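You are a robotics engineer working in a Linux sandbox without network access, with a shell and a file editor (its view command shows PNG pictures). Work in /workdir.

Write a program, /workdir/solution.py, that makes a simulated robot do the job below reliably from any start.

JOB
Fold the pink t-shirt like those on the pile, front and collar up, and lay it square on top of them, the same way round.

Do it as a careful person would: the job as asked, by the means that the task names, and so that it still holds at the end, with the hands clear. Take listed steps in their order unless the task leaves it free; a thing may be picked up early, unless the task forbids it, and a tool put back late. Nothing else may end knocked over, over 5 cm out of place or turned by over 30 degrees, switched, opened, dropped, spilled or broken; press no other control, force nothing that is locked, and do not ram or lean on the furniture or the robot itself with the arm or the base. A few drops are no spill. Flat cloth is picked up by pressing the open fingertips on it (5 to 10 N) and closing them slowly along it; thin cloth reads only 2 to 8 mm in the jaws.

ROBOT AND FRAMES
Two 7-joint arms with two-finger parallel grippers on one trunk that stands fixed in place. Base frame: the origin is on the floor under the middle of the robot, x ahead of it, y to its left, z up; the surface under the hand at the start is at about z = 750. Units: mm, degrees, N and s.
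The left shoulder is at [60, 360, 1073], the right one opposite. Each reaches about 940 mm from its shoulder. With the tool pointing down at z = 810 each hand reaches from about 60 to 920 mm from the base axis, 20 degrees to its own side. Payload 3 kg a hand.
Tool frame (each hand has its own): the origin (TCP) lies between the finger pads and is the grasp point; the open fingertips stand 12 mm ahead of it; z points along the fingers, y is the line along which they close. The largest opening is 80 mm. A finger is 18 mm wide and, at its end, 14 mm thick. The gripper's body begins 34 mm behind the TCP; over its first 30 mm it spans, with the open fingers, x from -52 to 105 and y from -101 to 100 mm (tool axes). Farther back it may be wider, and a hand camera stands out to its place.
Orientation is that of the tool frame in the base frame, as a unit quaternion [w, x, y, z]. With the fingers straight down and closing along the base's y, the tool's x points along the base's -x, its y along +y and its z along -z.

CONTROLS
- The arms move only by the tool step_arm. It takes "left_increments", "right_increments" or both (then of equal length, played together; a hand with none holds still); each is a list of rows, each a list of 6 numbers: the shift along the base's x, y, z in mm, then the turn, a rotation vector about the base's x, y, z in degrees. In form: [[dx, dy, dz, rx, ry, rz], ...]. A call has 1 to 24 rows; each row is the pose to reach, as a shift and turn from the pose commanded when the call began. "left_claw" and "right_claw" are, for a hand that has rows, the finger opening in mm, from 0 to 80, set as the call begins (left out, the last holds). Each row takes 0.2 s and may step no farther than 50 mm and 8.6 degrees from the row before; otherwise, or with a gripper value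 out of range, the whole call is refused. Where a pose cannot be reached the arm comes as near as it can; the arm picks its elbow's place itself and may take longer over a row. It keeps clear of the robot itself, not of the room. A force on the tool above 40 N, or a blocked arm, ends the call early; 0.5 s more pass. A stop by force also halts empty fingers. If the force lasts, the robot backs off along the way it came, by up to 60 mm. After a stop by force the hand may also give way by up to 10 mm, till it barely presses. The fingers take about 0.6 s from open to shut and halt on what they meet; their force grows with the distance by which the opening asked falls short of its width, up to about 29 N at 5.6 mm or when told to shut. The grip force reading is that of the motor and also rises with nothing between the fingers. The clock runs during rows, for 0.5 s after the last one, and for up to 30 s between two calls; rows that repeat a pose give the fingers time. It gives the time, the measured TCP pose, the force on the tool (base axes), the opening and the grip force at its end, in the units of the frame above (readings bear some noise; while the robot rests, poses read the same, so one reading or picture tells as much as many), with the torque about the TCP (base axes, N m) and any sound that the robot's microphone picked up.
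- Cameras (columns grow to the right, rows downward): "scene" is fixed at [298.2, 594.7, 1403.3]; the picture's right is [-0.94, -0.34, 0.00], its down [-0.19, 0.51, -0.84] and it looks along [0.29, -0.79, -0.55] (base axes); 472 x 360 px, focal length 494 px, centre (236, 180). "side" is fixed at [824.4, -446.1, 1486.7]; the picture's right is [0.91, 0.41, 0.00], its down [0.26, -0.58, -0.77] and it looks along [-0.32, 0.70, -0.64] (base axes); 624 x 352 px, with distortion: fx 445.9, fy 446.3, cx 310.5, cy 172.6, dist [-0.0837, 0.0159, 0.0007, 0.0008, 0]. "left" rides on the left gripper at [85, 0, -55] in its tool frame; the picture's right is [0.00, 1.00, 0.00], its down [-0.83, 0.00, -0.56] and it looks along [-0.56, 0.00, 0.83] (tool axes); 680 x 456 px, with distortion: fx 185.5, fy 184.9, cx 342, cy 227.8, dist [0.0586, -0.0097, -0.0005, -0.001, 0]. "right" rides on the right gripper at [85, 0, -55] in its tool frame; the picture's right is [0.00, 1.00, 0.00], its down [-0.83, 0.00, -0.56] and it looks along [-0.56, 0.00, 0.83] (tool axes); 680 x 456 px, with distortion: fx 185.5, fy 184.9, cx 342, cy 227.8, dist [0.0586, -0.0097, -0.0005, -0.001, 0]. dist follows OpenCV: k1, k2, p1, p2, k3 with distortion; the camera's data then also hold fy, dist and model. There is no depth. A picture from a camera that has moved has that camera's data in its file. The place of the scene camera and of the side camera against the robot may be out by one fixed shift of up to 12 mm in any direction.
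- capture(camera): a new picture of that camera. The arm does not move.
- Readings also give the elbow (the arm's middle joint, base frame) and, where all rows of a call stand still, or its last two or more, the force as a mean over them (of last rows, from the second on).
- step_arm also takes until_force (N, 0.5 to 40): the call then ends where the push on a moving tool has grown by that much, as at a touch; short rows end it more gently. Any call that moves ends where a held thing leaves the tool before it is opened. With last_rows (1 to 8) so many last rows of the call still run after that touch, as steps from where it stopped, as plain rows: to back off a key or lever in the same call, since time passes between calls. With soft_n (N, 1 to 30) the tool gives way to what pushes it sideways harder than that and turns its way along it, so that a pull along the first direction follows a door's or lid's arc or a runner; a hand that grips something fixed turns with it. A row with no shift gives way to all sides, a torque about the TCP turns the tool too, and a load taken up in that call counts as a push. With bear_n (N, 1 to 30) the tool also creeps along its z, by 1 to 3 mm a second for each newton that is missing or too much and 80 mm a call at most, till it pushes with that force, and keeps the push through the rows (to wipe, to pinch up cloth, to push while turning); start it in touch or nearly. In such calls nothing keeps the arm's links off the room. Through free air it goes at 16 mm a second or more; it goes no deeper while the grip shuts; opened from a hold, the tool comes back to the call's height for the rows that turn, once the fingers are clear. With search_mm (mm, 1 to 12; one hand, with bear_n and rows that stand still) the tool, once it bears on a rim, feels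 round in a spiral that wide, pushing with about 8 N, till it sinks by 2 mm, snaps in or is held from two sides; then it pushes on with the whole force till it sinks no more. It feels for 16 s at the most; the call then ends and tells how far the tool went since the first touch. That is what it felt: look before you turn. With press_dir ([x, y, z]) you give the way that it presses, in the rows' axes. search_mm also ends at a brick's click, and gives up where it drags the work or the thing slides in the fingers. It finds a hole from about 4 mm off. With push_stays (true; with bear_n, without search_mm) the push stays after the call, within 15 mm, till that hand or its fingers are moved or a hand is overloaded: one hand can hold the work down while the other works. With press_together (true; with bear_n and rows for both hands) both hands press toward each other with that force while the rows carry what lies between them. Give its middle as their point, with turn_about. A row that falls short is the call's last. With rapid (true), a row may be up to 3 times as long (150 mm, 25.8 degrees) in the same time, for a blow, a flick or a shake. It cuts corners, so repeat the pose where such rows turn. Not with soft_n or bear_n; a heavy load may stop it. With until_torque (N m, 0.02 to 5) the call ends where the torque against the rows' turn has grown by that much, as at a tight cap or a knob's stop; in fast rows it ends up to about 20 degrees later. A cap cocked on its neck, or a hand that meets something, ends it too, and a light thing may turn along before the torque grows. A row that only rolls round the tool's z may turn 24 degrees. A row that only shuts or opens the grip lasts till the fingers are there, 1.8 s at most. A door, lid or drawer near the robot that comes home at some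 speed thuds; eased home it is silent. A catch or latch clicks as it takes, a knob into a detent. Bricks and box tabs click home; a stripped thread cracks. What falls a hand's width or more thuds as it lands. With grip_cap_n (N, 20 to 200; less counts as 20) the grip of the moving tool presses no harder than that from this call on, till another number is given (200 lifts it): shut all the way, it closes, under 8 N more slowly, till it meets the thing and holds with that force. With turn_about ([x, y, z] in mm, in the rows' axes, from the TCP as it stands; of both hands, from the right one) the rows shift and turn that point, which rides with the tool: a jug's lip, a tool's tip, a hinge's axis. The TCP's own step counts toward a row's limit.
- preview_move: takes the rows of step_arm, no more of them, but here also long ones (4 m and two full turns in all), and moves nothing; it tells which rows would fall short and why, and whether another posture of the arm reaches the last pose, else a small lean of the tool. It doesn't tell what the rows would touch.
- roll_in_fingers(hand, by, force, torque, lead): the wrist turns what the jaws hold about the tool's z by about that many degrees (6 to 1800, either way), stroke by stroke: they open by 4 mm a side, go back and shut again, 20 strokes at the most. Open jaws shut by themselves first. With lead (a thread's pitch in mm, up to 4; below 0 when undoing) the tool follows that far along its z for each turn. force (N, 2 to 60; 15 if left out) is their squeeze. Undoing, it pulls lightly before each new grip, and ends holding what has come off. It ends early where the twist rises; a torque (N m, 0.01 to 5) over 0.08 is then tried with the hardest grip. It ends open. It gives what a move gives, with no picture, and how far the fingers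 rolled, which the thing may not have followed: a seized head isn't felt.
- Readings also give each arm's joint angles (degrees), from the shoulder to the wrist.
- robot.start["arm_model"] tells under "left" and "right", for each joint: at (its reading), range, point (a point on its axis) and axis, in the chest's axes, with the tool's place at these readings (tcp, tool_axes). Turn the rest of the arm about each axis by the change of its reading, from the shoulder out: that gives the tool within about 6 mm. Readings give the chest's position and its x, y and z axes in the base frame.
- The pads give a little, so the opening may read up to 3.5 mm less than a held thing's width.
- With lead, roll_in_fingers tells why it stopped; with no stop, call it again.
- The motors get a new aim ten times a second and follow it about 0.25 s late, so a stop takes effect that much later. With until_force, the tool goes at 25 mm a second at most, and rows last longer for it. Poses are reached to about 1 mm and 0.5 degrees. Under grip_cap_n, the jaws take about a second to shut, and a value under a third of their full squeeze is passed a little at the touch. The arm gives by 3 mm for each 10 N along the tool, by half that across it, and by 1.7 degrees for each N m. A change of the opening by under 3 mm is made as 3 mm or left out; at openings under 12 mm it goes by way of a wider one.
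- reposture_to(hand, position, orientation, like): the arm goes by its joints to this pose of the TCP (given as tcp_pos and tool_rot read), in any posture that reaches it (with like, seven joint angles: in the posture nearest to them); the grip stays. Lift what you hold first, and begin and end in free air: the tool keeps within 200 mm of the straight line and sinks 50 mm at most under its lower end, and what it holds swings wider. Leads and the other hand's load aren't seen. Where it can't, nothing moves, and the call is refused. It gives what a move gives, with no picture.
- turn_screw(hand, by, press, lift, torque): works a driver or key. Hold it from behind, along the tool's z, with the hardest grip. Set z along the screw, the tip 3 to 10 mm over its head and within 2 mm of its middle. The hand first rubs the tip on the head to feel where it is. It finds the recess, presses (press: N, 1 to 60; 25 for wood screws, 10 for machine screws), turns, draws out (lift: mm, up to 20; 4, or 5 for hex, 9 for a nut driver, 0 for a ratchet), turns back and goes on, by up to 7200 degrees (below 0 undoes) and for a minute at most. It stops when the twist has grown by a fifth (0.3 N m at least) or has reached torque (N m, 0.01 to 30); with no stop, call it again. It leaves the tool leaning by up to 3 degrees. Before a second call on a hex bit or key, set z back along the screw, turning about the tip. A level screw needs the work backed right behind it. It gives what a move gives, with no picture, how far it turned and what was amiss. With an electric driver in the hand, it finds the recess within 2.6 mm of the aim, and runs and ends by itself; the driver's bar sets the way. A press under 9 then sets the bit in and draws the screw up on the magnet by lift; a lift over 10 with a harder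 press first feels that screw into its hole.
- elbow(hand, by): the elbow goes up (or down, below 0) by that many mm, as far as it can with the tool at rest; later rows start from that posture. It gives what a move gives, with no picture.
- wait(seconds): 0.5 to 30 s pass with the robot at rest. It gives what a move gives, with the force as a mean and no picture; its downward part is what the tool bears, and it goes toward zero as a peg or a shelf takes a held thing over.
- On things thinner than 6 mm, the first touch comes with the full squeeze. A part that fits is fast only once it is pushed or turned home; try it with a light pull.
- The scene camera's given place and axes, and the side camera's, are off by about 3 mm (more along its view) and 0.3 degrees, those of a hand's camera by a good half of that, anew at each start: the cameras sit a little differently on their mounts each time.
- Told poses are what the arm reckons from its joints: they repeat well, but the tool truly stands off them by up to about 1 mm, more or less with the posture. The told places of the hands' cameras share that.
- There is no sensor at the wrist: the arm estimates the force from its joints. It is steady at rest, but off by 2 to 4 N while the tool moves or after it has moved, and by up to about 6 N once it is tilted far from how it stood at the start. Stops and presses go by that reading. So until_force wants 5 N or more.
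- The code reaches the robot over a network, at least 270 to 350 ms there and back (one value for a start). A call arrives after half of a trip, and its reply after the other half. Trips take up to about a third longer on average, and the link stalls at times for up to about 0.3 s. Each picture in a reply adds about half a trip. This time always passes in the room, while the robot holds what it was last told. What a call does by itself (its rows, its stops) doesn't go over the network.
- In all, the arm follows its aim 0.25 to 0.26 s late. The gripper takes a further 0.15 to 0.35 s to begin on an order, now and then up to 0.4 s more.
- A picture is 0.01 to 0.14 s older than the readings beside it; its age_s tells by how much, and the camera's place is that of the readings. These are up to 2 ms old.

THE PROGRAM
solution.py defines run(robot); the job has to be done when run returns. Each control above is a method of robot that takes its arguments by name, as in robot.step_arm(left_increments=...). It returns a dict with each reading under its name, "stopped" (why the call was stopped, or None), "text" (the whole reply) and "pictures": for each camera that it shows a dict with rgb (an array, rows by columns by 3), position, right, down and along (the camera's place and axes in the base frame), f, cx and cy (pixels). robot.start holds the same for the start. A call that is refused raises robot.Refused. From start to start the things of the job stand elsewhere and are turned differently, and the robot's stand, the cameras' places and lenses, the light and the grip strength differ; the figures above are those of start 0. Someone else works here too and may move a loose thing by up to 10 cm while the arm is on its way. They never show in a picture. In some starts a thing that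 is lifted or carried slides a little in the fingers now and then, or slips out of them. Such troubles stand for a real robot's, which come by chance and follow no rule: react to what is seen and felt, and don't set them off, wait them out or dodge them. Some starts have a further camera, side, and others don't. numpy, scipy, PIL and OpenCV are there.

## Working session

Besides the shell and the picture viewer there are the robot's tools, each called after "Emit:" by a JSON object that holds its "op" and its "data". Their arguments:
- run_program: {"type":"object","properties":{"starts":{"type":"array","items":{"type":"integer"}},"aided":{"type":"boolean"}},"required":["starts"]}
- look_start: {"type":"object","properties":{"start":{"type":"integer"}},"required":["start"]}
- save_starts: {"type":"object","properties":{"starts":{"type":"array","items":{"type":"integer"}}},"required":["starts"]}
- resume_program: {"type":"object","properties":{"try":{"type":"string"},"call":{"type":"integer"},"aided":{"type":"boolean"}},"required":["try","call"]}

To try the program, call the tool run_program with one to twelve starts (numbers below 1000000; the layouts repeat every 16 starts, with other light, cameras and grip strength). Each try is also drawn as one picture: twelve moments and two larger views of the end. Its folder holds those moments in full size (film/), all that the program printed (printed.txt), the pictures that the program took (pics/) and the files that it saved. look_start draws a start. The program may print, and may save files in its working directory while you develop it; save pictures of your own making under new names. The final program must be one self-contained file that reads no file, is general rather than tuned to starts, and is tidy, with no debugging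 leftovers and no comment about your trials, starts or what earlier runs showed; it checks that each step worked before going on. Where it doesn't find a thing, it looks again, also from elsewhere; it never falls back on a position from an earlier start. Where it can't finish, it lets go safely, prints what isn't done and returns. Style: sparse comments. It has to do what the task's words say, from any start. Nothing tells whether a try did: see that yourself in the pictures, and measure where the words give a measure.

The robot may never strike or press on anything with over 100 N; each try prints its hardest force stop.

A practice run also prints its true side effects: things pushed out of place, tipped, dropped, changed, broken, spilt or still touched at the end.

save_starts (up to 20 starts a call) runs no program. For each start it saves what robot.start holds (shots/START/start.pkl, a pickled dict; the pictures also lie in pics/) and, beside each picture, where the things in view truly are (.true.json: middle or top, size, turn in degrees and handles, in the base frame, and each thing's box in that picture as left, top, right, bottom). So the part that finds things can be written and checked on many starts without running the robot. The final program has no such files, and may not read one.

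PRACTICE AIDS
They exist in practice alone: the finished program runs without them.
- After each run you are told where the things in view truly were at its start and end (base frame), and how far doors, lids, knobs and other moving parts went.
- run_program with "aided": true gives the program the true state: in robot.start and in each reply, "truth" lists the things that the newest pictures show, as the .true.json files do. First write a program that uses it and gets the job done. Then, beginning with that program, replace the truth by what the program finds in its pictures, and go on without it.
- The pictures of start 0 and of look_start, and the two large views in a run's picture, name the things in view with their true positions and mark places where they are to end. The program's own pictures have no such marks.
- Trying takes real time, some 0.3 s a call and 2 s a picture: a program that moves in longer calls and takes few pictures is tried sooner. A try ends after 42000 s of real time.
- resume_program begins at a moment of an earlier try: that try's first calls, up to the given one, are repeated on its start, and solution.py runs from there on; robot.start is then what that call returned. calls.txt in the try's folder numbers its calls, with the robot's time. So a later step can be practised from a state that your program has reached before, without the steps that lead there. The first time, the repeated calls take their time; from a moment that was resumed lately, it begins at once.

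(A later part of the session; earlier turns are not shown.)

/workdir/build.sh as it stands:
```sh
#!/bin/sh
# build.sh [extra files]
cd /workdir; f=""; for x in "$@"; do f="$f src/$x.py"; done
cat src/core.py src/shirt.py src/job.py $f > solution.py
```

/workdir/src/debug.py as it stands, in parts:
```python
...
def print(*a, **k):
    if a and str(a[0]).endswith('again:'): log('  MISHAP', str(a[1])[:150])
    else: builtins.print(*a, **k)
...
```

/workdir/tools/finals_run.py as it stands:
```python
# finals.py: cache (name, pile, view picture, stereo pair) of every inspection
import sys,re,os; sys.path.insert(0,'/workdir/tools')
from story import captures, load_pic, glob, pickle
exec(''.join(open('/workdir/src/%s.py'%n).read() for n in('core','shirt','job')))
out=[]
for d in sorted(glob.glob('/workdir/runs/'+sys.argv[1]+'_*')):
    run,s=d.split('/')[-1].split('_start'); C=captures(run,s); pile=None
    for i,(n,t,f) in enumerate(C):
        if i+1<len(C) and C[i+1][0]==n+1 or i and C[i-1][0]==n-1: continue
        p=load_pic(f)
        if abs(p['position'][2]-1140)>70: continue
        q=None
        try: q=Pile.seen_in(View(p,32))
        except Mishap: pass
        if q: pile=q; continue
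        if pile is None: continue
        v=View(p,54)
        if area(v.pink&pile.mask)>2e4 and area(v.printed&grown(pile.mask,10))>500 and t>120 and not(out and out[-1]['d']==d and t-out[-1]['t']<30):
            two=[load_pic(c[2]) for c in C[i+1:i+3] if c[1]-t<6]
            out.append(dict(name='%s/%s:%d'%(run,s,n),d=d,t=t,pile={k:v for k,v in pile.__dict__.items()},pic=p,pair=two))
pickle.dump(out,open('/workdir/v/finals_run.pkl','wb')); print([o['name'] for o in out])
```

View /workdir/v/a.png

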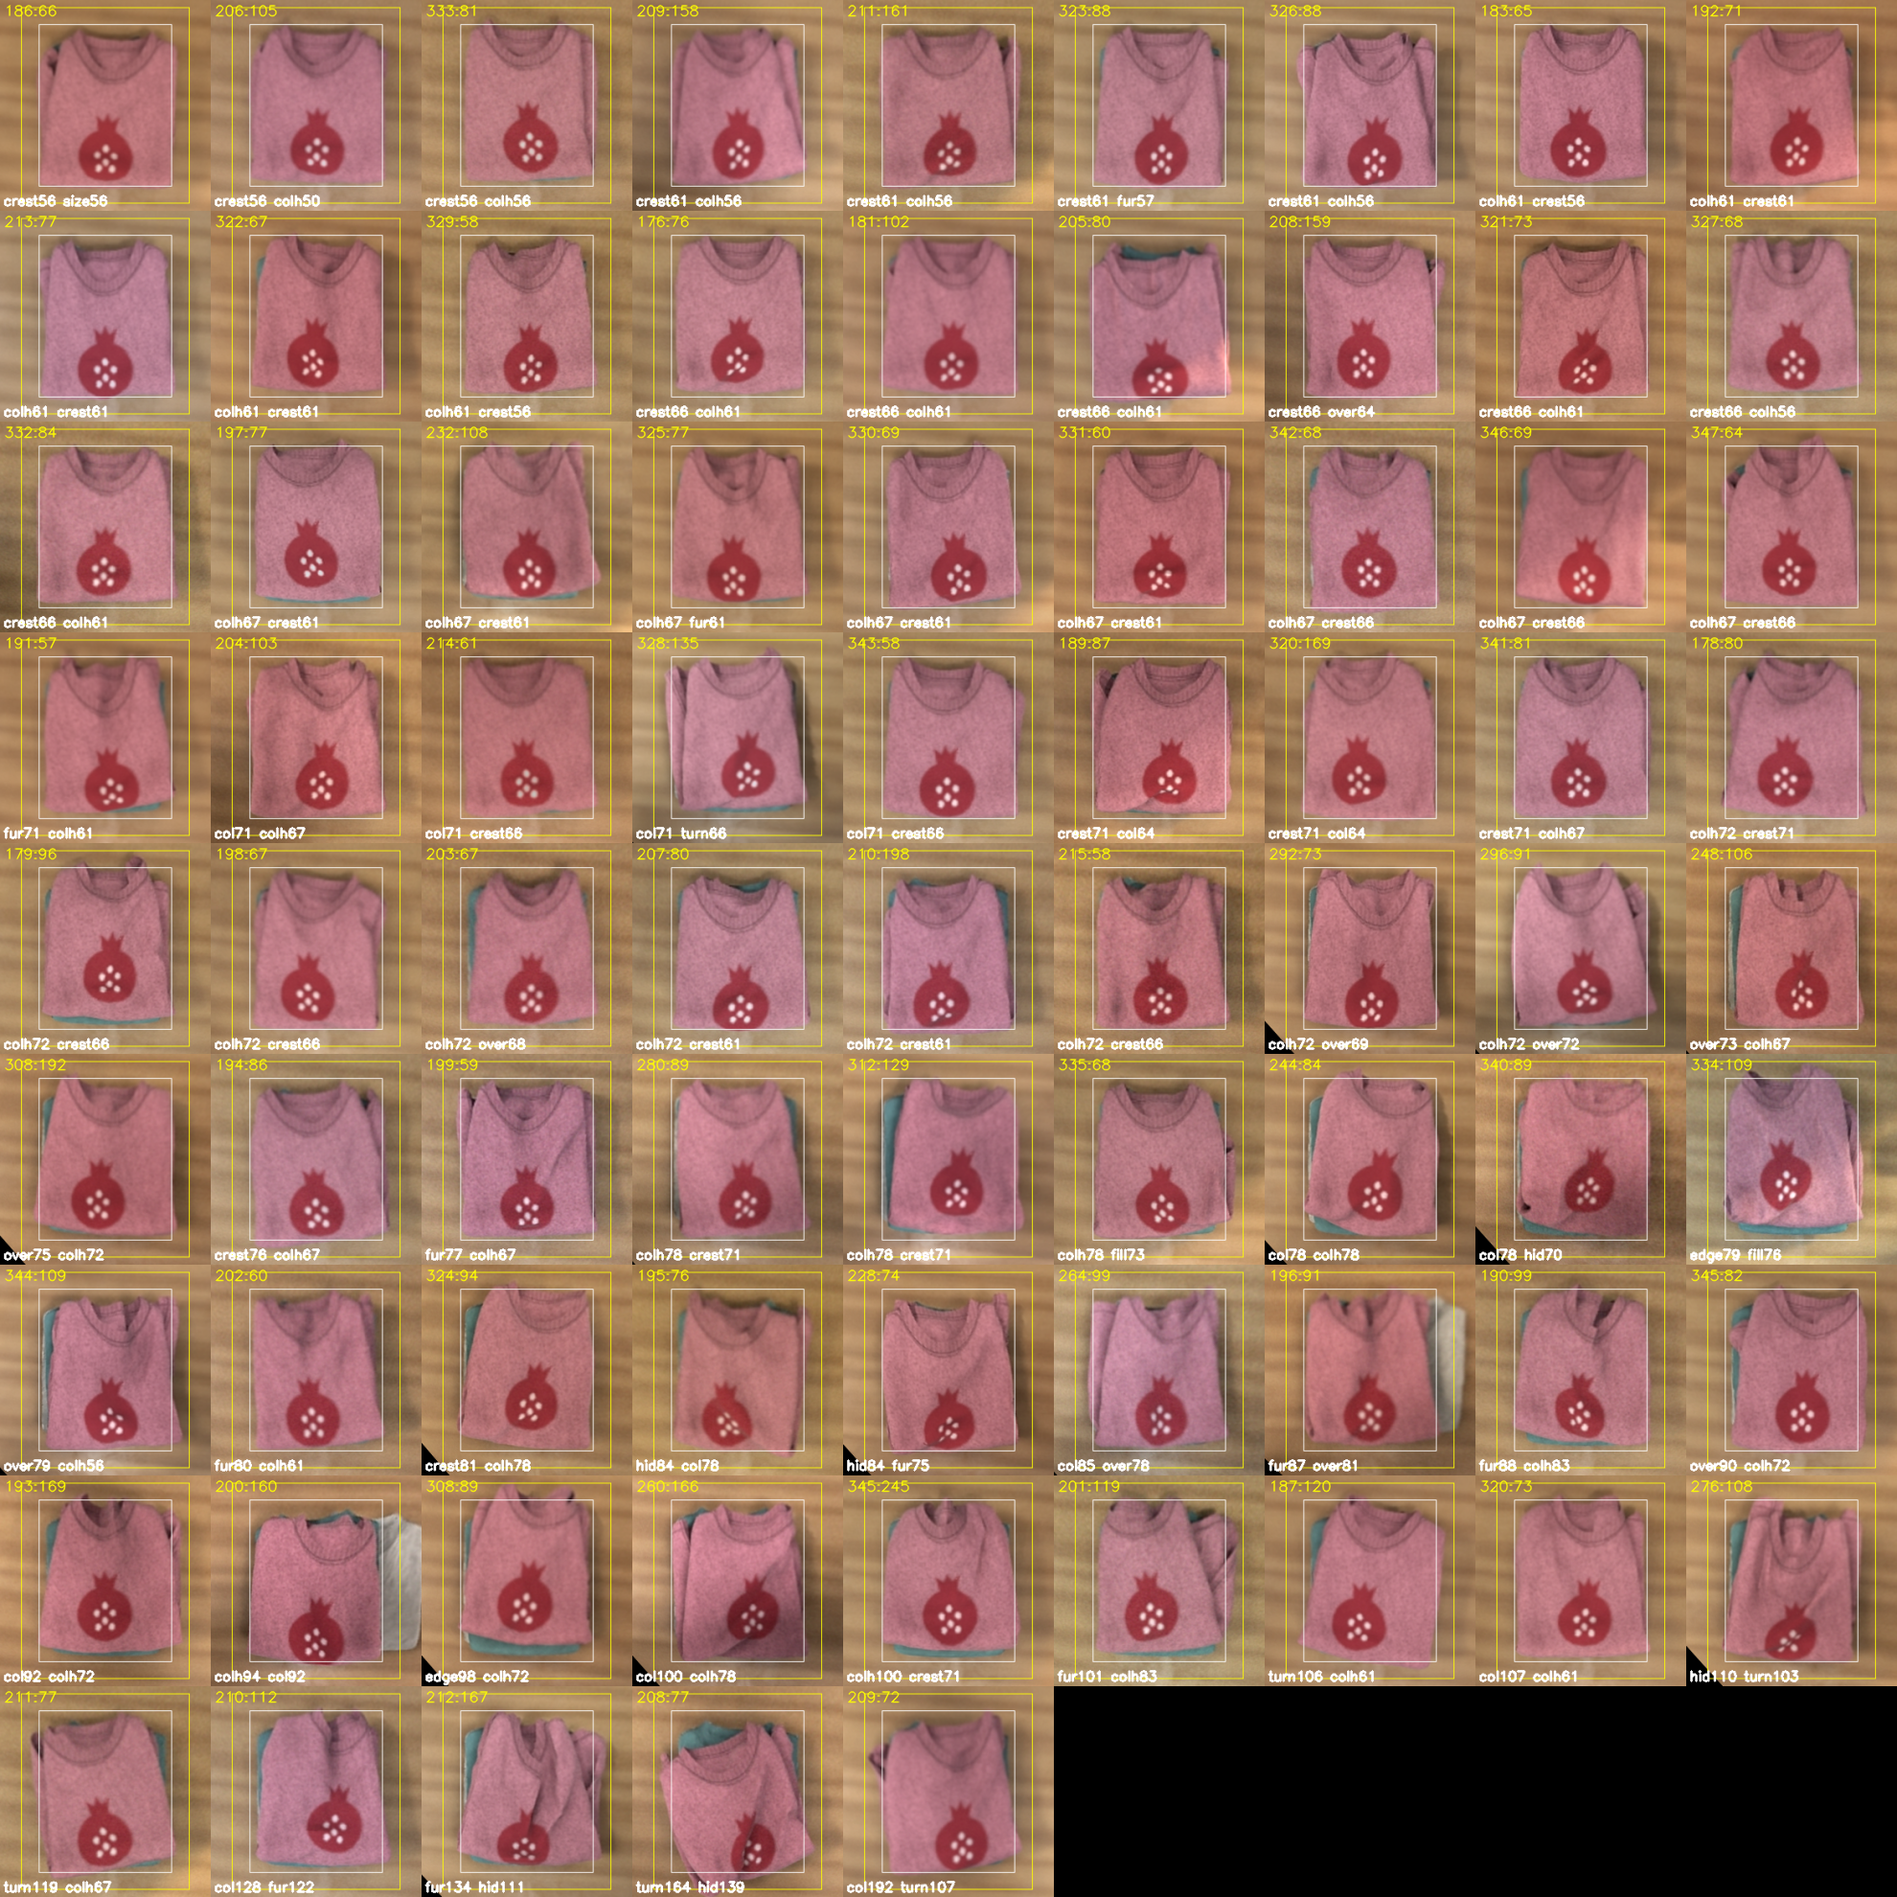

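```bash
cd /workdir && ./build.sh debug var1 ghost >/dev/null && for n in 0 4; do timeout 250 python tools/dry.py $n 2>&1 | tail -2; done; ./build.sh && cp solution.py src/solution_035.py && diff src/solution_033.py solution.py; python -m pyflakes solution.py 2>&1 | head; awk 'length>120' solution.py | wc -l
```

```text
crash
crash 115 2
crash
crash 132 2
734,737c734,737
<     def crest(self, pics):
<         """How high the thick part, from the crease to the chest, rises above the table."""
<         along, across = self.size / 2 - 10
<         zone = self.grid(np.arange(-along, 25.0, 1.5), np.arange(-across, across, 1.5))
---
>     def crest(self, pics, start, stop, percentile):
>         """How high the top rises above the table between two places along its length."""
>         across = self.width / 2 - 10
>         zone = self.grid(np.arange(start, stop, 1.5), np.arange(-across, across, 1.5))
741c741
<         return np.percentile(matched, 98) if len(matched) else np.inf
---
>         return np.percentile(matched, percentile) if len(matched) else np.inf
1311a1312,1313
>         chest = packet.crest(pair, 10 - packet.length / 2, 25.0, 98) - Pile.HEIGHT
>         collar = packet.crest(pair, 25.0, packet.length / 2, 90) - Pile.HEIGHT
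1317,1318c1319,1320
<             "it is not smooth": max(packet.furrows(view) / 0.2, (packet.crest(pair) - Pile.HEIGHT) / 60,
<                                     packet.print_hidden(view) / 0.18),
---
>             "it is not smooth": max(packet.furrows(view) / 0.2, chest / 60, packet.print_hidden(view) / 0.18),
>             "its collar is bunched": collar / 55,
python3.13: No module named pyflakes
0
```

```bash
cd /workdir && cat tools/dry.py | tail -30; grep -n "crash" src/*.py | grep -v _0 | head; ./build.sh debug var1 ghost >/dev/null; timeout 250 python tools/dry.py 0 2>&1 | tail -25; ./build.sh; cmp solution.py src/solution_035.py
```

```text
# dry run of solution.py against a fake robot that only checks the call format
import sys, runpy, numpy as np
sys.path.insert(0,'/workdir/tools')
from common import *
from scipy.spatial.transform import Rotation as Rot
class Fake:
    class Refused(Exception): pass
    def __init__(s,n):
        s.pile={0:(540,-415),12:(540,-415),1:(640,-415),2:(540,-664),3:(540,-664),5:(540,-714),6:(590,-614),7:(540,-614),9:(590,-664),10:(490,-614),11:(490,-614),14:(490,-614),13:(640,-614),15:(640,-664),4:(958,-53),8:(887,-124)}[n%16]; n%=16; s.start=start(n); s.start['truth']=list(truth(n).values()); s.st={k:v for k,v in s.start.items() if k not in('pictures',)}
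    def step_arm(s,**a):
        k=3 if a.get('rapid') else 1; n=set()
        for h in('left','right'):
            if h+'_increments' not in a: assert h+'_claw' not in a; continue
            rows=np.array(a[h+'_increments']); assert 1<=len(rows)<=24; n.add(len(rows))
            P=np.vstack([np.zeros(6),rows])
            assert np.linalg.norm(np.diff(P[:,:3],axis=0),axis=1).max()<=50*k
            Rr=Rot.from_rotvec(P[:,3:],degrees=True); assert np.degrees((Rr[1:]*Rr[:-1].inv()).magnitude()).max()<=8.6*k
            s.st[h+'_tcp_pos']=list(np.array(s.st[h+'_tcp_pos'])+rows[-1,:3])
            q=s.st[h+'_tool_rot']; q=(Rr[-1]*Rot.from_quat(q[1:]+q[:1])).as_quat(); s.st[h+'_tool_rot']=[q[3],q[0],q[1],q[2]]
            if h+'_claw' in a: s.st[h+'_finger_gap']=max(3,a[h+'_claw'])
        assert len(n)==1
        s.st['t']+=0.2*n.pop()+0.85
        return dict(s.st)
    def preview_move(s,**a): return {'text':'ok'}
    def capture(s,camera,**k):
        s.st['t']+=.5
        return dict(stopped=None,truth=s.start['truth'],pictures=s.start['pictures'])
if __name__=='__main__':
    import os
    for n in sys.argv[1:]: os.environ['START']=n; runpy.run_path('/workdir/solution.py')['run'](Fake(int(n)))
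src/debug.py:71:    except Exception: end = 'crash'; log(traceback.format_exc())
#62 stroke<finish t=110.4 +4.0 16r 0s r [405,-417,894] f[0,0,0] g80.0 j3=1 
#63 view_from_above<flaws t=111.9 +1.5 3r 0s r [592,-415,1092] f[0,0,0] g80.0 j3=1 
#64 cap right [[549,24,753],[607,46,752],[627,-25,751],[574,160,751]] neck [652,69,752] open 0.22 top 815.0
#65 flaws<finish t=113.6 +1.8 2r 0s r [562,-365,1002] f[0,0,0] g80.0 j3=1 
#66 cap right [[549,24,753],[607,46,752],[627,-25,751],[574,160,751]] neck [652,69,752] open 0.22 top 815.0
#67 flaws<finish t=115.2 +1.5 1r 0s r [562,-465,1002] f[0,0,0] g80.0 j3=1 
#68 cap right [[549,24,753],[607,46,752],[627,-25,751],[574,160,751]] neck [652,69,752] open 0.22 top 815.0
  SLAB [541,-416.8] angle -1.3 LxW 222.2 182.0 over 0.6 fill 100.0
Traceback (most recent call last):
  File "/workdir/solution.py", line 1536, in run
    try: robot.job = Job(robot); robot.job.work(); end = 'done'
                                 ~~~~~~~~~~~~~~^^
  File "/workdir/solution.py", line 1446, in work
    flaws = self.finish(self.stack(packet))
  File "/workdir/solution.py", line 1422, in finish
    flaws = self.flaws(hand)
  File "/workdir/solution.py", line 1520, in wrapped
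    r = old(self, *a, **k); fn(self, r, *a); return r
  File "/workdir/solution.py", line 1312, in flaws
    chest = packet.crest(pair, 10 - packet.length / 2, 25.0, 98) - Pile.HEIGHT
            ~~~~~~~~~~~~^^^^^^^^^^^^^^^^^^^^^^^^^^^^^^^^^^^^^^^^
TypeError: setup.<locals>.<lambda>() takes 2 positional arguments but 5 were given

crash
crash 115 2
```

```bash
cd /workdir && grep -n "crest" src/ghost.py && sed -i -E 's/(crest *= *lambda [a-z_]+, *)[a-z_]+:/\1*a:/' src/ghost.py && grep -n "crest" src/ghost.py; ./build.sh debug var1 ghost >/dev/null; for n in 0 4 9; do timeout 180 python tools/dry.py $n 2>&1 | tail -2; done; ./build.sh; cmp solution.py src/solution_035.py && python -c "import ast;ast.parse(open('solution.py').read());print('clean build ok')"; grep -c "truth\|open(" solution.py
```

```text
45:    Slab.print_hidden = lambda s, v: 0; Slab.crest = lambda s, p: 80; Slab.collar_offset = lambda s, v: 0
45:    Slab.print_hidden = lambda s, v: 0; Slab.crest = lambda s, *a: 80; Slab.collar_offset = lambda s, v: 0
done
done 115 2
done
done 150 2
done
done 112 2
clean build ok
0
```

Emit:
{"op": "run_program", "data": {"starts": [352,353,354,355,356,357,358,359,360,361,362,363]}}

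```text
start 352: the program ran to its end; ended at 169 s after 70 calls; force stops 0; side effects: none; picture: runs/035_start352/film.png
truly, at the start (base frame, mm): pink t-shirt middle [602.0, 41.0, 772.0], its own corners (two of the hem, then the upper outer ends) [[549.0, 25.0, 753.0], [607.0, 46.0, 752.0], [627.0, -25.0, 751.0], [574.0, 161.0, 751.0]], the middle of its top edge [652.0, 70.0, 752.0], 22% lying open; folded teal t-shirt middle [540.0, -414.0, 781.0], turned -89.0 degrees; folded cream t-shirt middle [550.0, -410.0, 760.0], turned -91.0 degrees
truly, at the end (base frame, mm): pink t-shirt middle [528.0, -416.0, 806.0], its own corners (two of the hem, then the upper outer ends) [[651.0, -363.0, 795.0], [643.0, -480.0, 801.0], [530.0, -367.0, 800.0], [531.0, -445.0, 801.0]], the middle of its top edge [642.0, -431.0, 796.0], 28% lying open; folded teal t-shirt middle [540.0, -414.0, 781.0], turned -89.0 degrees; folded cream t-shirt middle [550.0, -410.0, 760.0], turned -91.0 degrees; perforated press basket middle [605.0, -660.0, 775.0], turned -90.0 degrees; black press plate middle [495.0, -675.0, 765.0], turned -90.0 degrees; pomegranate half middle [390.0, -685.0, 763.0], turned -90.0 degrees; steel juice pan middle [588.0, -775.0, 760.0], turned -90.0 degrees; white drain disc middle [455.0, -775.0, 754.0], turned -90.0 degrees
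truly, parts that move: door lever turns from 0 (shut) to 40 (open) degrees: -0 at the start, -0 to -0 on the way, -0 at the end

start 353: the program ran to its end; ended at 197 s after 76 calls; force stops 0; side effects: none; picture: runs/035_start353/film.png
truly, at the start (base frame, mm): pink t-shirt middle [644.0, 26.0, 772.0], its own corners (two of the hem, then the upper outer ends) [[592.0, 6.0, 753.0], [649.0, 31.0, 752.0], [672.0, -38.0, 751.0], [608.0, 144.0, 751.0]], the middle of its top edge [692.0, 58.0, 752.0], 22% lying open; folded teal t-shirt middle [640.0, -414.0, 781.0], turned -89.0 degrees; folded cream t-shirt middle [650.0, -410.0, 760.0], turned -91.0 degrees
truly, at the end (base frame, mm): pink t-shirt middle [631.0, -415.0, 807.0], its own corners (two of the hem, then the upper outer ends) [[742.0, -353.0, 793.0], [705.0, -491.0, 800.0], [653.0, -371.0, 818.0], [662.0, -440.0, 812.0]], the middle of its top edge [747.0, -437.0, 793.0], 26% lying open; folded teal t-shirt middle [640.0, -414.0, 781.0], turned -89.0 degrees; folded cream t-shirt middle [650.0, -410.0, 760.0], turned -91.0 degrees; perforated press basket middle [705.0, -660.0, 775.0], turned -90.0 degrees; black press plate middle [595.0, -675.0, 765.0], turned -90.0 degrees; pomegranate half middle [490.0, -685.0, 763.0], turned -90.0 degrees; steel juice pan middle [688.0, -775.0, 760.0], turned -90.0 degrees; white drain disc middle [555.0, -775.0, 754.0], turned -90.0 degrees

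start 354: the program ran to its end; ended at 747 s after 282 calls; force stops 0; side effects: none; picture: runs/035_start354/film.png
truly, at the start (base frame, mm): pink t-shirt middle [646.0, -221.0, 772.0], its own corners (two of the hem, then the upper outer ends) [[605.0, -259.0, 753.0], [648.0, -214.0, 752.0], [696.0, -270.0, 751.0], [569.0, -125.0, 751.0]], the middle of its top edge [679.0, -174.0, 752.0], 21% lying open; folded teal t-shirt middle [540.0, -664.0, 781.0], turned -89.0 degrees; light switch rocker middle [986.0, -50.0, 1193.0], turned to 7.0 degrees (shut -7.0, open 7.0); folded cream t-shirt middle [550.0, -660.0, 760.0], turned -91.0 degrees
truly, at the end (base frame, mm): pink t-shirt middle [529.0, -667.0, 807.0], its own corners (two of the hem, then the upper outer ends) [[600.0, -637.0, 801.0], [590.0, -705.0, 800.0], [547.0, -629.0, 801.0], [566.0, -689.0, 814.0]], the middle of its top edge [650.0, -676.0, 793.0], 25% lying open; folded teal t-shirt middle [540.0, -664.0, 781.0], turned -89.0 degrees; folded cream t-shirt middle [550.0, -660.0, 760.0], turned -91.0 degrees; perforated press basket middle [605.0, -910.0, 775.0], turned -90.0 degrees; black press plate middle [495.0, -925.0, 765.0], turned -90.0 degrees; pomegranate half middle [390.0, -935.0, 763.0], turned -90.0 degrees; steel juice pan middle [588.0, -1025.0, 760.0], turned -90.0 degrees; white drain disc middle [455.0, -1025.0, 754.0], turned -90.0 degrees
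truly, parts that move: light switch rocker turns from -7 (shut) to 7 (open) degrees: 7 at the start, 7 to 7 on the way, 7 at the end; door lever turns from 0 (shut) to 40 (open) degrees: -0 at the start, -0 to -0 on the way, -0 at the end
Folding again: it is not smooth
Starting again: the arms would meet
Folding again: it is not smooth

start 355: the program ran to its end; ended at 183 s after 73 calls; force stops 0; side effects: none; picture: runs/035_start355/film.png
truly, at the start (base frame, mm): pink t-shirt middle [610.0, -244.0, 772.0], its own corners (two of the hem, then the upper outer ends) [[574.0, -287.0, 753.0], [611.0, -237.0, 752.0], [666.0, -287.0, 751.0], [522.0, -158.0, 752.0]], the middle of its top edge [637.0, -193.0, 752.0], 22% lying open; folded teal t-shirt middle [540.0, -664.0, 781.0], turned -89.0 degrees; folded cream t-shirt middle [550.0, -660.0, 760.0], turned -91.0 degrees
truly, at the end (base frame, mm): pink t-shirt middle [531.0, -669.0, 805.0], its own corners (two of the hem, then the upper outer ends) [[650.0, -612.0, 792.0], [645.0, -730.0, 799.0], [539.0, -630.0, 803.0], [557.0, -710.0, 804.0]], the middle of its top edge [641.0, -672.0, 793.0], 26% lying open; folded teal t-shirt middle [540.0, -664.0, 781.0], turned -89.0 degrees; folded cream t-shirt middle [550.0, -660.0, 760.0], turned -91.0 degrees; perforated press basket middle [605.0, -910.0, 775.0], turned -90.0 degrees; black press plate middle [495.0, -925.0, 765.0], turned -90.0 degrees; pomegranate half middle [390.0, -935.0, 763.0], turned -90.0 degrees; steel juice pan middle [588.0, -1025.0, 760.0], turned -90.0 degrees; white drain disc middle [455.0, -1025.0, 754.0], turned -90.0 degrees

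start 356: the program ran to its end; ended at 278 s after 109 calls; force stops 0; side effects: none; picture: runs/035_start356/film.png
truly, at the start (base frame, mm): pink t-shirt middle [727.0, 237.0, 772.0], its own corners (two of the hem, then the upper outer ends) [[698.0, 190.0, 753.0], [727.0, 244.0, 752.0], [789.0, 204.0, 751.0], [626.0, 308.0, 752.0]], the middle of its top edge [745.0, 292.0, 752.0], 22% lying open
truly, at the end (base frame, mm): pink t-shirt middle [947.0, -55.0, 806.0], its own corners (two of the hem, then the upper outer ends) [[993.0, 57.0, 793.0], [1052.0, 7.0, 803.0], [949.0, -19.0, 802.0], [987.0, -63.0, 804.0]], the middle of its top edge [1027.0, 18.0, 793.0], 24% lying open; folded teal t-shirt middle [953.0, -49.0, 781.0], turned -42.0 degrees; folded cream t-shirt middle [958.0, -36.0, 760.0], turned -44.0 degrees
truly, parts that move: light switch rocker turns from -7 (shut) to 7 (open) degrees: 7 at the start, 7 to 7 on the way, 7 at the end; door lever turns from 0 (shut) to 40 (open) degrees: -0 at the start, -0 to -0 on the way, -0 at the end

start 357: the program ran to its end; ended at 461 s after 177 calls; force stops 0; side effects: none; picture: runs/035_start357/film.png
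truly, at the start (base frame, mm): pink t-shirt middle [587.0, -282.0, 772.0], its own corners (two of the hem, then the upper outer ends) [[532.0, -290.0, 753.0], [592.0, -278.0, 752.0], [601.0, -351.0, 751.0], [577.0, -159.0, 751.0]], the middle of its top edge [641.0, -261.0, 752.0], 22% lying open; folded teal t-shirt middle [540.0, -714.0, 781.0], turned -89.0 degrees; folded cream t-shirt middle [550.0, -710.0, 760.0], turned -91.0 degrees
truly, at the end (base frame, mm): pink t-shirt middle [521.0, -718.0, 805.0], its own corners (two of the hem, then the upper outer ends) [[634.0, -648.0, 793.0], [596.0, -782.0, 803.0], [531.0, -672.0, 802.0], [554.0, -746.0, 801.0]], the middle of its top edge [639.0, -722.0, 793.0], 27% lying open; folded teal t-shirt middle [540.0, -714.0, 781.0], turned -89.0 degrees; folded cream t-shirt middle [550.0, -710.0, 760.0], turned -91.0 degrees; perforated press basket middle [605.0, -960.0, 775.0], turned -90.0 degrees; black press plate middle [495.0, -975.0, 765.0], turned -90.0 degrees; pomegranate half middle [390.0, -985.0, 763.0], turned -90.0 degrees; steel juice pan middle [588.0, -1075.0, 760.0], turned -90.0 degrees; white drain disc middle [455.0, -1075.0, 754.0], turned -90.0 degrees
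truly, parts that move: door lever turns from 0 (shut) to 40 (open) degrees: -0 at the start, -0 to -0 on the way, -0 at the end; door turns from 0 (shut) to 100 (open) degrees: 0 at the start, 0 to 0 on the way, 0 at the end
Folding again: its size differs from the pile's and it is not square on the pile and it is not smooth and its collar is not in the middle

start 358: the program ran to its end; ended at 149 s after 61 calls; force stops 0; side effects: none; picture: runs/035_start358/film.png
truly, at the start (base frame, mm): pink t-shirt middle [650.0, -221.0, 772.0], its own corners (two of the hem, then the upper outer ends) [[607.0, -256.0, 753.0], [653.0, -215.0, 752.0], [698.0, -273.0, 751.0], [579.0, -121.0, 751.0]], the middle of its top edge [686.0, -176.0, 752.0], 22% lying open; folded teal t-shirt middle [590.0, -614.0, 781.0], turned -89.0 degrees; folded cream t-shirt middle [600.0, -610.0, 760.0], turned -91.0 degrees
truly, at the end (base frame, mm): pink t-shirt middle [582.0, -613.0, 807.0], its own corners (two of the hem, then the upper outer ends) [[671.0, -558.0, 793.0], [687.0, -665.0, 793.0], [583.0, -568.0, 809.0], [613.0, -601.0, 810.0]], the middle of its top edge [699.0, -608.0, 793.0], 26% lying open; folded teal t-shirt middle [590.0, -614.0, 781.0], turned -89.0 degrees; folded cream t-shirt middle [600.0, -610.0, 760.0], turned -91.0 degrees; perforated press basket middle [655.0, -860.0, 775.0], turned -90.0 degrees; black press plate middle [545.0, -875.0, 765.0], turned -90.0 degrees; pomegranate half middle [440.0, -885.0, 763.0], turned -90.0 degrees; steel juice pan middle [638.0, -975.0, 760.0], turned -90.0 degrees; white drain disc middle [505.0, -975.0, 754.0], turned -90.0 degrees
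truly, parts that move: door lever turns from 0 (shut) to 40 (open) degrees: -0 at the start, -0 to -0 on the way, -0 at the end

start 359: the program ran to its end; ended at 187 s after 78 calls; force stops 0; side effects: none; picture: runs/035_start359/film.png
truly, at the start (base frame, mm): pink t-shirt middle [570.0, -221.0, 772.0], its own corners (two of the hem, then the upper outer ends) [[520.0, -246.0, 753.0], [574.0, -215.0, 752.0], [605.0, -282.0, 751.0], [522.0, -108.0, 751.0]], the middle of its top edge [615.0, -184.0, 752.0], 22% lying open; folded teal t-shirt middle [540.0, -614.0, 781.0], turned -89.0 degrees; folded cream t-shirt middle [550.0, -610.0, 760.0], turned -91.0 degrees; light switch rocker middle [986.0, 0.0, 1193.0], turned to 7.0 degrees (shut -7.0, open 7.0)
truly, at the end (base frame, mm): pink t-shirt middle [536.0, -619.0, 806.0], its own corners (two of the hem, then the upper outer ends) [[637.0, -565.0, 800.0], [644.0, -681.0, 808.0], [544.0, -585.0, 802.0], [542.0, -640.0, 803.0]], the middle of its top edge [635.0, -629.0, 793.0], 26% lying open; folded teal t-shirt middle [540.0, -614.0, 781.0], turned -89.0 degrees; folded cream t-shirt middle [550.0, -610.0, 760.0], turned -91.0 degrees; perforated press basket middle [605.0, -860.0, 775.0], turned -90.0 degrees; black press plate middle [495.0, -875.0, 765.0], turned -90.0 degrees; pomegranate half middle [390.0, -885.0, 763.0], turned -90.0 degrees; steel juice pan middle [588.0, -975.0, 760.0], turned -90.0 degrees; white drain disc middle [455.0, -975.0, 754.0], turned -90.0 degrees
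truly, parts that move: light switch rocker turns from -7 (shut) to 7 (open) degrees: 7 at the start, 7 to 7 on the way, 7 at the end; door lever turns from 0 (shut) to 40 (open) degrees: -0 at the start, -0 to -0 on the way, -0 at the end

start 360: the program ran to its end; ended at 853 s after 311 calls; force stops 0; side effects: none; picture: runs/035_start360/film.png
truly, at the start (base frame, mm): pink t-shirt middle [642.0, 240.0, 772.0], its own corners (two of the hem, then the upper outer ends) [[606.0, 198.0, 753.0], [644.0, 247.0, 752.0], [698.0, 198.0, 751.0], [554.0, 326.0, 751.0]], the middle of its top edge [669.0, 292.0, 752.0], 22% lying open
truly, at the end (base frame, mm): pink t-shirt middle [708.0, 133.0, 757.0], its own corners (two of the hem, then the upper outer ends) [[640.0, -132.0, 755.0], [642.0, 113.0, 752.0], [900.0, 332.0, 764.0], [489.0, 97.0, 754.0]], the middle of its top edge [669.0, 288.0, 752.0], 60% lying open
Folding again: its collar is not in the middle
Not done: the pink t-shirt could not be spread out for folding

start 361: the program ran to its end; ended at 490 s after 182 calls; force stops 0; side effects: none; picture: runs/035_start361/film.png
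truly, at the start (base frame, mm): pink t-shirt middle [644.0, -182.0, 772.0], its own corners (two of the hem, then the upper outer ends) [[598.0, -213.0, 753.0], [648.0, -175.0, 752.0], [687.0, -237.0, 751.0], [582.0, -75.0, 751.0]], the middle of its top edge [684.0, -139.0, 752.0], 22% lying open; folded teal t-shirt middle [590.0, -664.0, 781.0], turned -89.0 degrees; folded cream t-shirt middle [600.0, -660.0, 760.0], turned -91.0 degrees
truly, at the end (base frame, mm): pink t-shirt middle [570.0, -658.0, 806.0], its own corners (two of the hem, then the upper outer ends) [[650.0, -589.0, 793.0], [681.0, -737.0, 796.0], [597.0, -607.0, 811.0], [598.0, -697.0, 799.0]], the middle of its top edge [696.0, -653.0, 793.0], 29% lying open; folded teal t-shirt middle [590.0, -664.0, 781.0], turned -89.0 degrees; folded cream t-shirt middle [600.0, -660.0, 760.0], turned -91.0 degrees; perforated press basket middle [655.0, -910.0, 775.0], turned -90.0 degrees; black press plate middle [545.0, -925.0, 765.0], turned -90.0 degrees; pomegranate half middle [440.0, -935.0, 763.0], turned -90.0 degrees; steel juice pan middle [638.0, -1025.0, 760.0], turned -90.0 degrees; white drain disc middle [505.0, -1025.0, 754.0], turned -90.0 degrees
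truly, parts that move: door lever turns from 0 (shut) to 40 (open) degrees: -0 at the start, -0 to -0 on the way, -0 at the end

start 362: the program ran to its end; ended at 164 s after 64 calls; force stops 0; side effects: none; picture: runs/035_start362/film.png
truly, at the start (base frame, mm): pink t-shirt middle [550.0, -251.0, 772.0], its own corners (two of the hem, then the upper outer ends) [[496.0, -264.0, 753.0], [555.0, -246.0, 752.0], [570.0, -318.0, 751.0], [529.0, -130.0, 752.0]], the middle of its top edge [602.0, -226.0, 752.0], 22% lying open; folded teal t-shirt middle [490.0, -614.0, 781.0], turned -89.0 degrees; folded cream t-shirt middle [500.0, -610.0, 760.0], turned -91.0 degrees
truly, at the end (base frame, mm): pink t-shirt middle [476.0, -616.0, 806.0], its own corners (two of the hem, then the upper outer ends) [[567.0, -558.0, 795.0], [572.0, -681.0, 804.0], [479.0, -579.0, 799.0], [501.0, -643.0, 800.0]], the middle of its top edge [594.0, -610.0, 793.0], 27% lying open; folded teal t-shirt middle [490.0, -614.0, 781.0], turned -89.0 degrees; folded cream t-shirt middle [500.0, -610.0, 760.0], turned -91.0 degrees; perforated press basket middle [555.0, -860.0, 775.0], turned -90.0 degrees; black press plate middle [445.0, -875.0, 765.0], turned -90.0 degrees; pomegranate half middle [340.0, -885.0, 763.0], turned -90.0 degrees; steel juice pan middle [538.0, -975.0, 760.0], turned -90.0 degrees; white drain disc middle [405.0, -975.0, 754.0], turned -90.0 degrees

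start 363: the program ran to its end; ended at 359 s after 135 calls; force stops 0; side effects: none; picture: runs/035_start363/film.png
truly, at the start (base frame, mm): pink t-shirt middle [590.0, -245.0, 772.0], its own corners (two of the hem, then the upper outer ends) [[537.0, -264.0, 753.0], [594.0, -240.0, 752.0], [617.0, -310.0, 751.0], [557.0, -126.0, 752.0]], the middle of its top edge [639.0, -214.0, 752.0], 22% lying open; folded teal t-shirt middle [490.0, -614.0, 781.0], turned -89.0 degrees; folded cream t-shirt middle [500.0, -610.0, 760.0], turned -91.0 degrees; light switch rocker middle [936.0, 0.0, 1193.0], turned to 7.0 degrees (shut -7.0, open 7.0)
truly, at the end (base frame, mm): pink t-shirt middle [474.0, -613.0, 805.0], its own corners (two of the hem, then the upper outer ends) [[568.0, -552.0, 801.0], [581.0, -677.0, 803.0], [482.0, -551.0, 802.0], [493.0, -618.0, 801.0]], the middle of its top edge [591.0, -603.0, 793.0], 27% lying open; folded teal t-shirt middle [490.0, -614.0, 781.0], turned -89.0 degrees; folded cream t-shirt middle [500.0, -610.0, 760.0], turned -91.0 degrees; perforated press basket middle [555.0, -860.0, 775.0], turned -90.0 degrees; black press plate middle [445.0, -875.0, 765.0], turned -90.0 degrees; pomegranate half middle [340.0, -885.0, 763.0], turned -90.0 degrees; steel juice pan middle [538.0, -975.0, 760.0], turned -90.0 degrees; white drain disc middle [405.0, -975.0, 754.0], turned -90.0 degrees
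truly, parts that move: light switch rocker turns from -7 (shut) to 7 (open) degrees: 7 at the start, 7 to 7 on the way, 7 at the end; door lever turns from 0 (shut) to 40 (open) degrees: -0 at the start, -0 to -0 on the way, -0 at the end
Folding again: its collar is bunched
```

```bash
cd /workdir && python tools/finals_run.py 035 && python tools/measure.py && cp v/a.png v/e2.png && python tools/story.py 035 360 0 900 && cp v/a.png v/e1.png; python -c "
import cv2;print(cv2.imread('/workdir/v/e1.png').shape)"
```

```text
['035/352:66', '035/353:72', '035/354:66', '035/354:158', '035/354:278', '035/355:69', '035/356:93', '035/357:103', '035/357:173', '035/358:57', '035/359:74', '035/360:118', '035/361:178', '035/362:60', '035/363:65', '035/363:131']
035/352:66 size=[208. 202.] psize=[221. 186.] edges=[-8. 15. -4.  3.] bare=0 turn=-5.0 over=2 fill=0.95 fur=0.05 chest=40 colh=37 hid=-0.03 collar=4 []
035/353:72 size=[223. 176.] psize=[220. 184.] edges=[ 1. -0.  3. -4.] bare=0 turn=-2.8 over=5 fill=0.95 fur=0.09 chest=40 colh=34 hid=-0.02 collar=-18 []
035/354:66 size=[210. 180.] psize=[219. 184.] edges=[-6.  5. -2. -3.] bare=0 turn=1.8 over=8 fill=0.99 fur=0.19 chest=34 colh=34 hid=0.06 collar=-16 ['it is not smooth']
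035/354:158 size=[209. 179.] psize=[219. 184.] edges=[-15.   7.   6.  -0.] bare=11 turn=2.6 over=11 fill=0.98 fur=0.25 chest=34 colh=34 hid=0.13 collar=-18 ['it is not smooth']
035/354:278 size=[222. 174.] psize=[220. 184.] edges=[-1. -2.  1. -3.] bare=0 turn=-1.5 over=8 fill=0.95 fur=0.05 chest=34 colh=37 hid=0.03 collar=-8 []
035/355:69 size=[214. 184.] psize=[221. 186.] edges=[-1.  3. -0. -1.] bare=0 turn=-3.5 over=6 fill=0.96 fur=0.07 chest=34 colh=28 hid=0.05 collar=0 []
035/356:93 size=[218. 172.] psize=[219. 186.] edges=[-7. -1.  8. -8.] bare=0 turn=2.3 over=8 fill=0.95 fur=0.11 chest=37 colh=37 hid=0.01 collar=-10 []
035/357:103 size=[209. 212.] psize=[222. 185.] edges=[-25.  19.  10.   9.] bare=19 turn=1.4 over=4 fill=0.93 fur=0.05 chest=37 colh=34 hid=0.17 collar=26 ["its size differs from the pile's", 'it is not square on the pile', 'it is not smooth', 'its collar is not in the middle']
035/357:173 size=[221. 186.] psize=[222. 186.] edges=[  7.   7. -11.   1.] bare=0 turn=3.5 over=5 fill=0.97 fur=0.06 chest=40 colh=37 hid=0.08 collar=-8 []
035/358:57 size=[232. 179.] psize=[221. 184.] edges=[-0.  5. 12. -2.] bare=0 turn=4.2 over=6 fill=0.94 fur=0.05 chest=43 colh=40 hid=-0.01 collar=-2 []
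035/359:74 size=[218. 183.] psize=[222. 185.] edges=[-10.   9.   3.  -3.] bare=0 turn=-0.8 over=10 fill=0.94 fur=0.08 chest=34 colh=34 hid=-0.03 collar=6 []
035/360:118 size=[223. 197.] psize=[221. 187.] edges=[-1.  7. -5. 19.] bare=0 turn=5.4 over=7 fill=0.94 fur=0.12 chest=37 colh=28 hid=-0.01 collar=-32 ['its collar is not in the middle']
035/361:178 size=[227. 196.] psize=[223. 186.] edges=[ 5.  5. -0. 11.] bare=0 turn=4.2 over=6 fill=0.93 fur=0.09 chest=46 colh=40 hid=0.1 collar=0 []
035/362:60 size=[221. 190.] psize=[221. 184.] edges=[-2.  6. -1.  0.] bare=0 turn=0.4 over=5 fill=0.96 fur=0.09 chest=40 colh=34 hid=0.02 collar=4 []
035/363:65 size=[227. 186.] psize=[223. 186.] edges=[-5.  5.  5. -5.] bare=0 turn=-0.7 over=5 fill=0.94 fur=0.07 chest=46 colh=46 hid=-0.02 collar=8 ['its collar is bunched']
035/363:131 size=[222. 187.] psize=[223. 186.] edges=[ 5.  5. -4.  5.] bare=0 turn=4.3 over=6 fill=0.97 fur=0.07 chest=37 colh=37 hid=0.04 collar=-12 []
(2400, 1800, 3)
```

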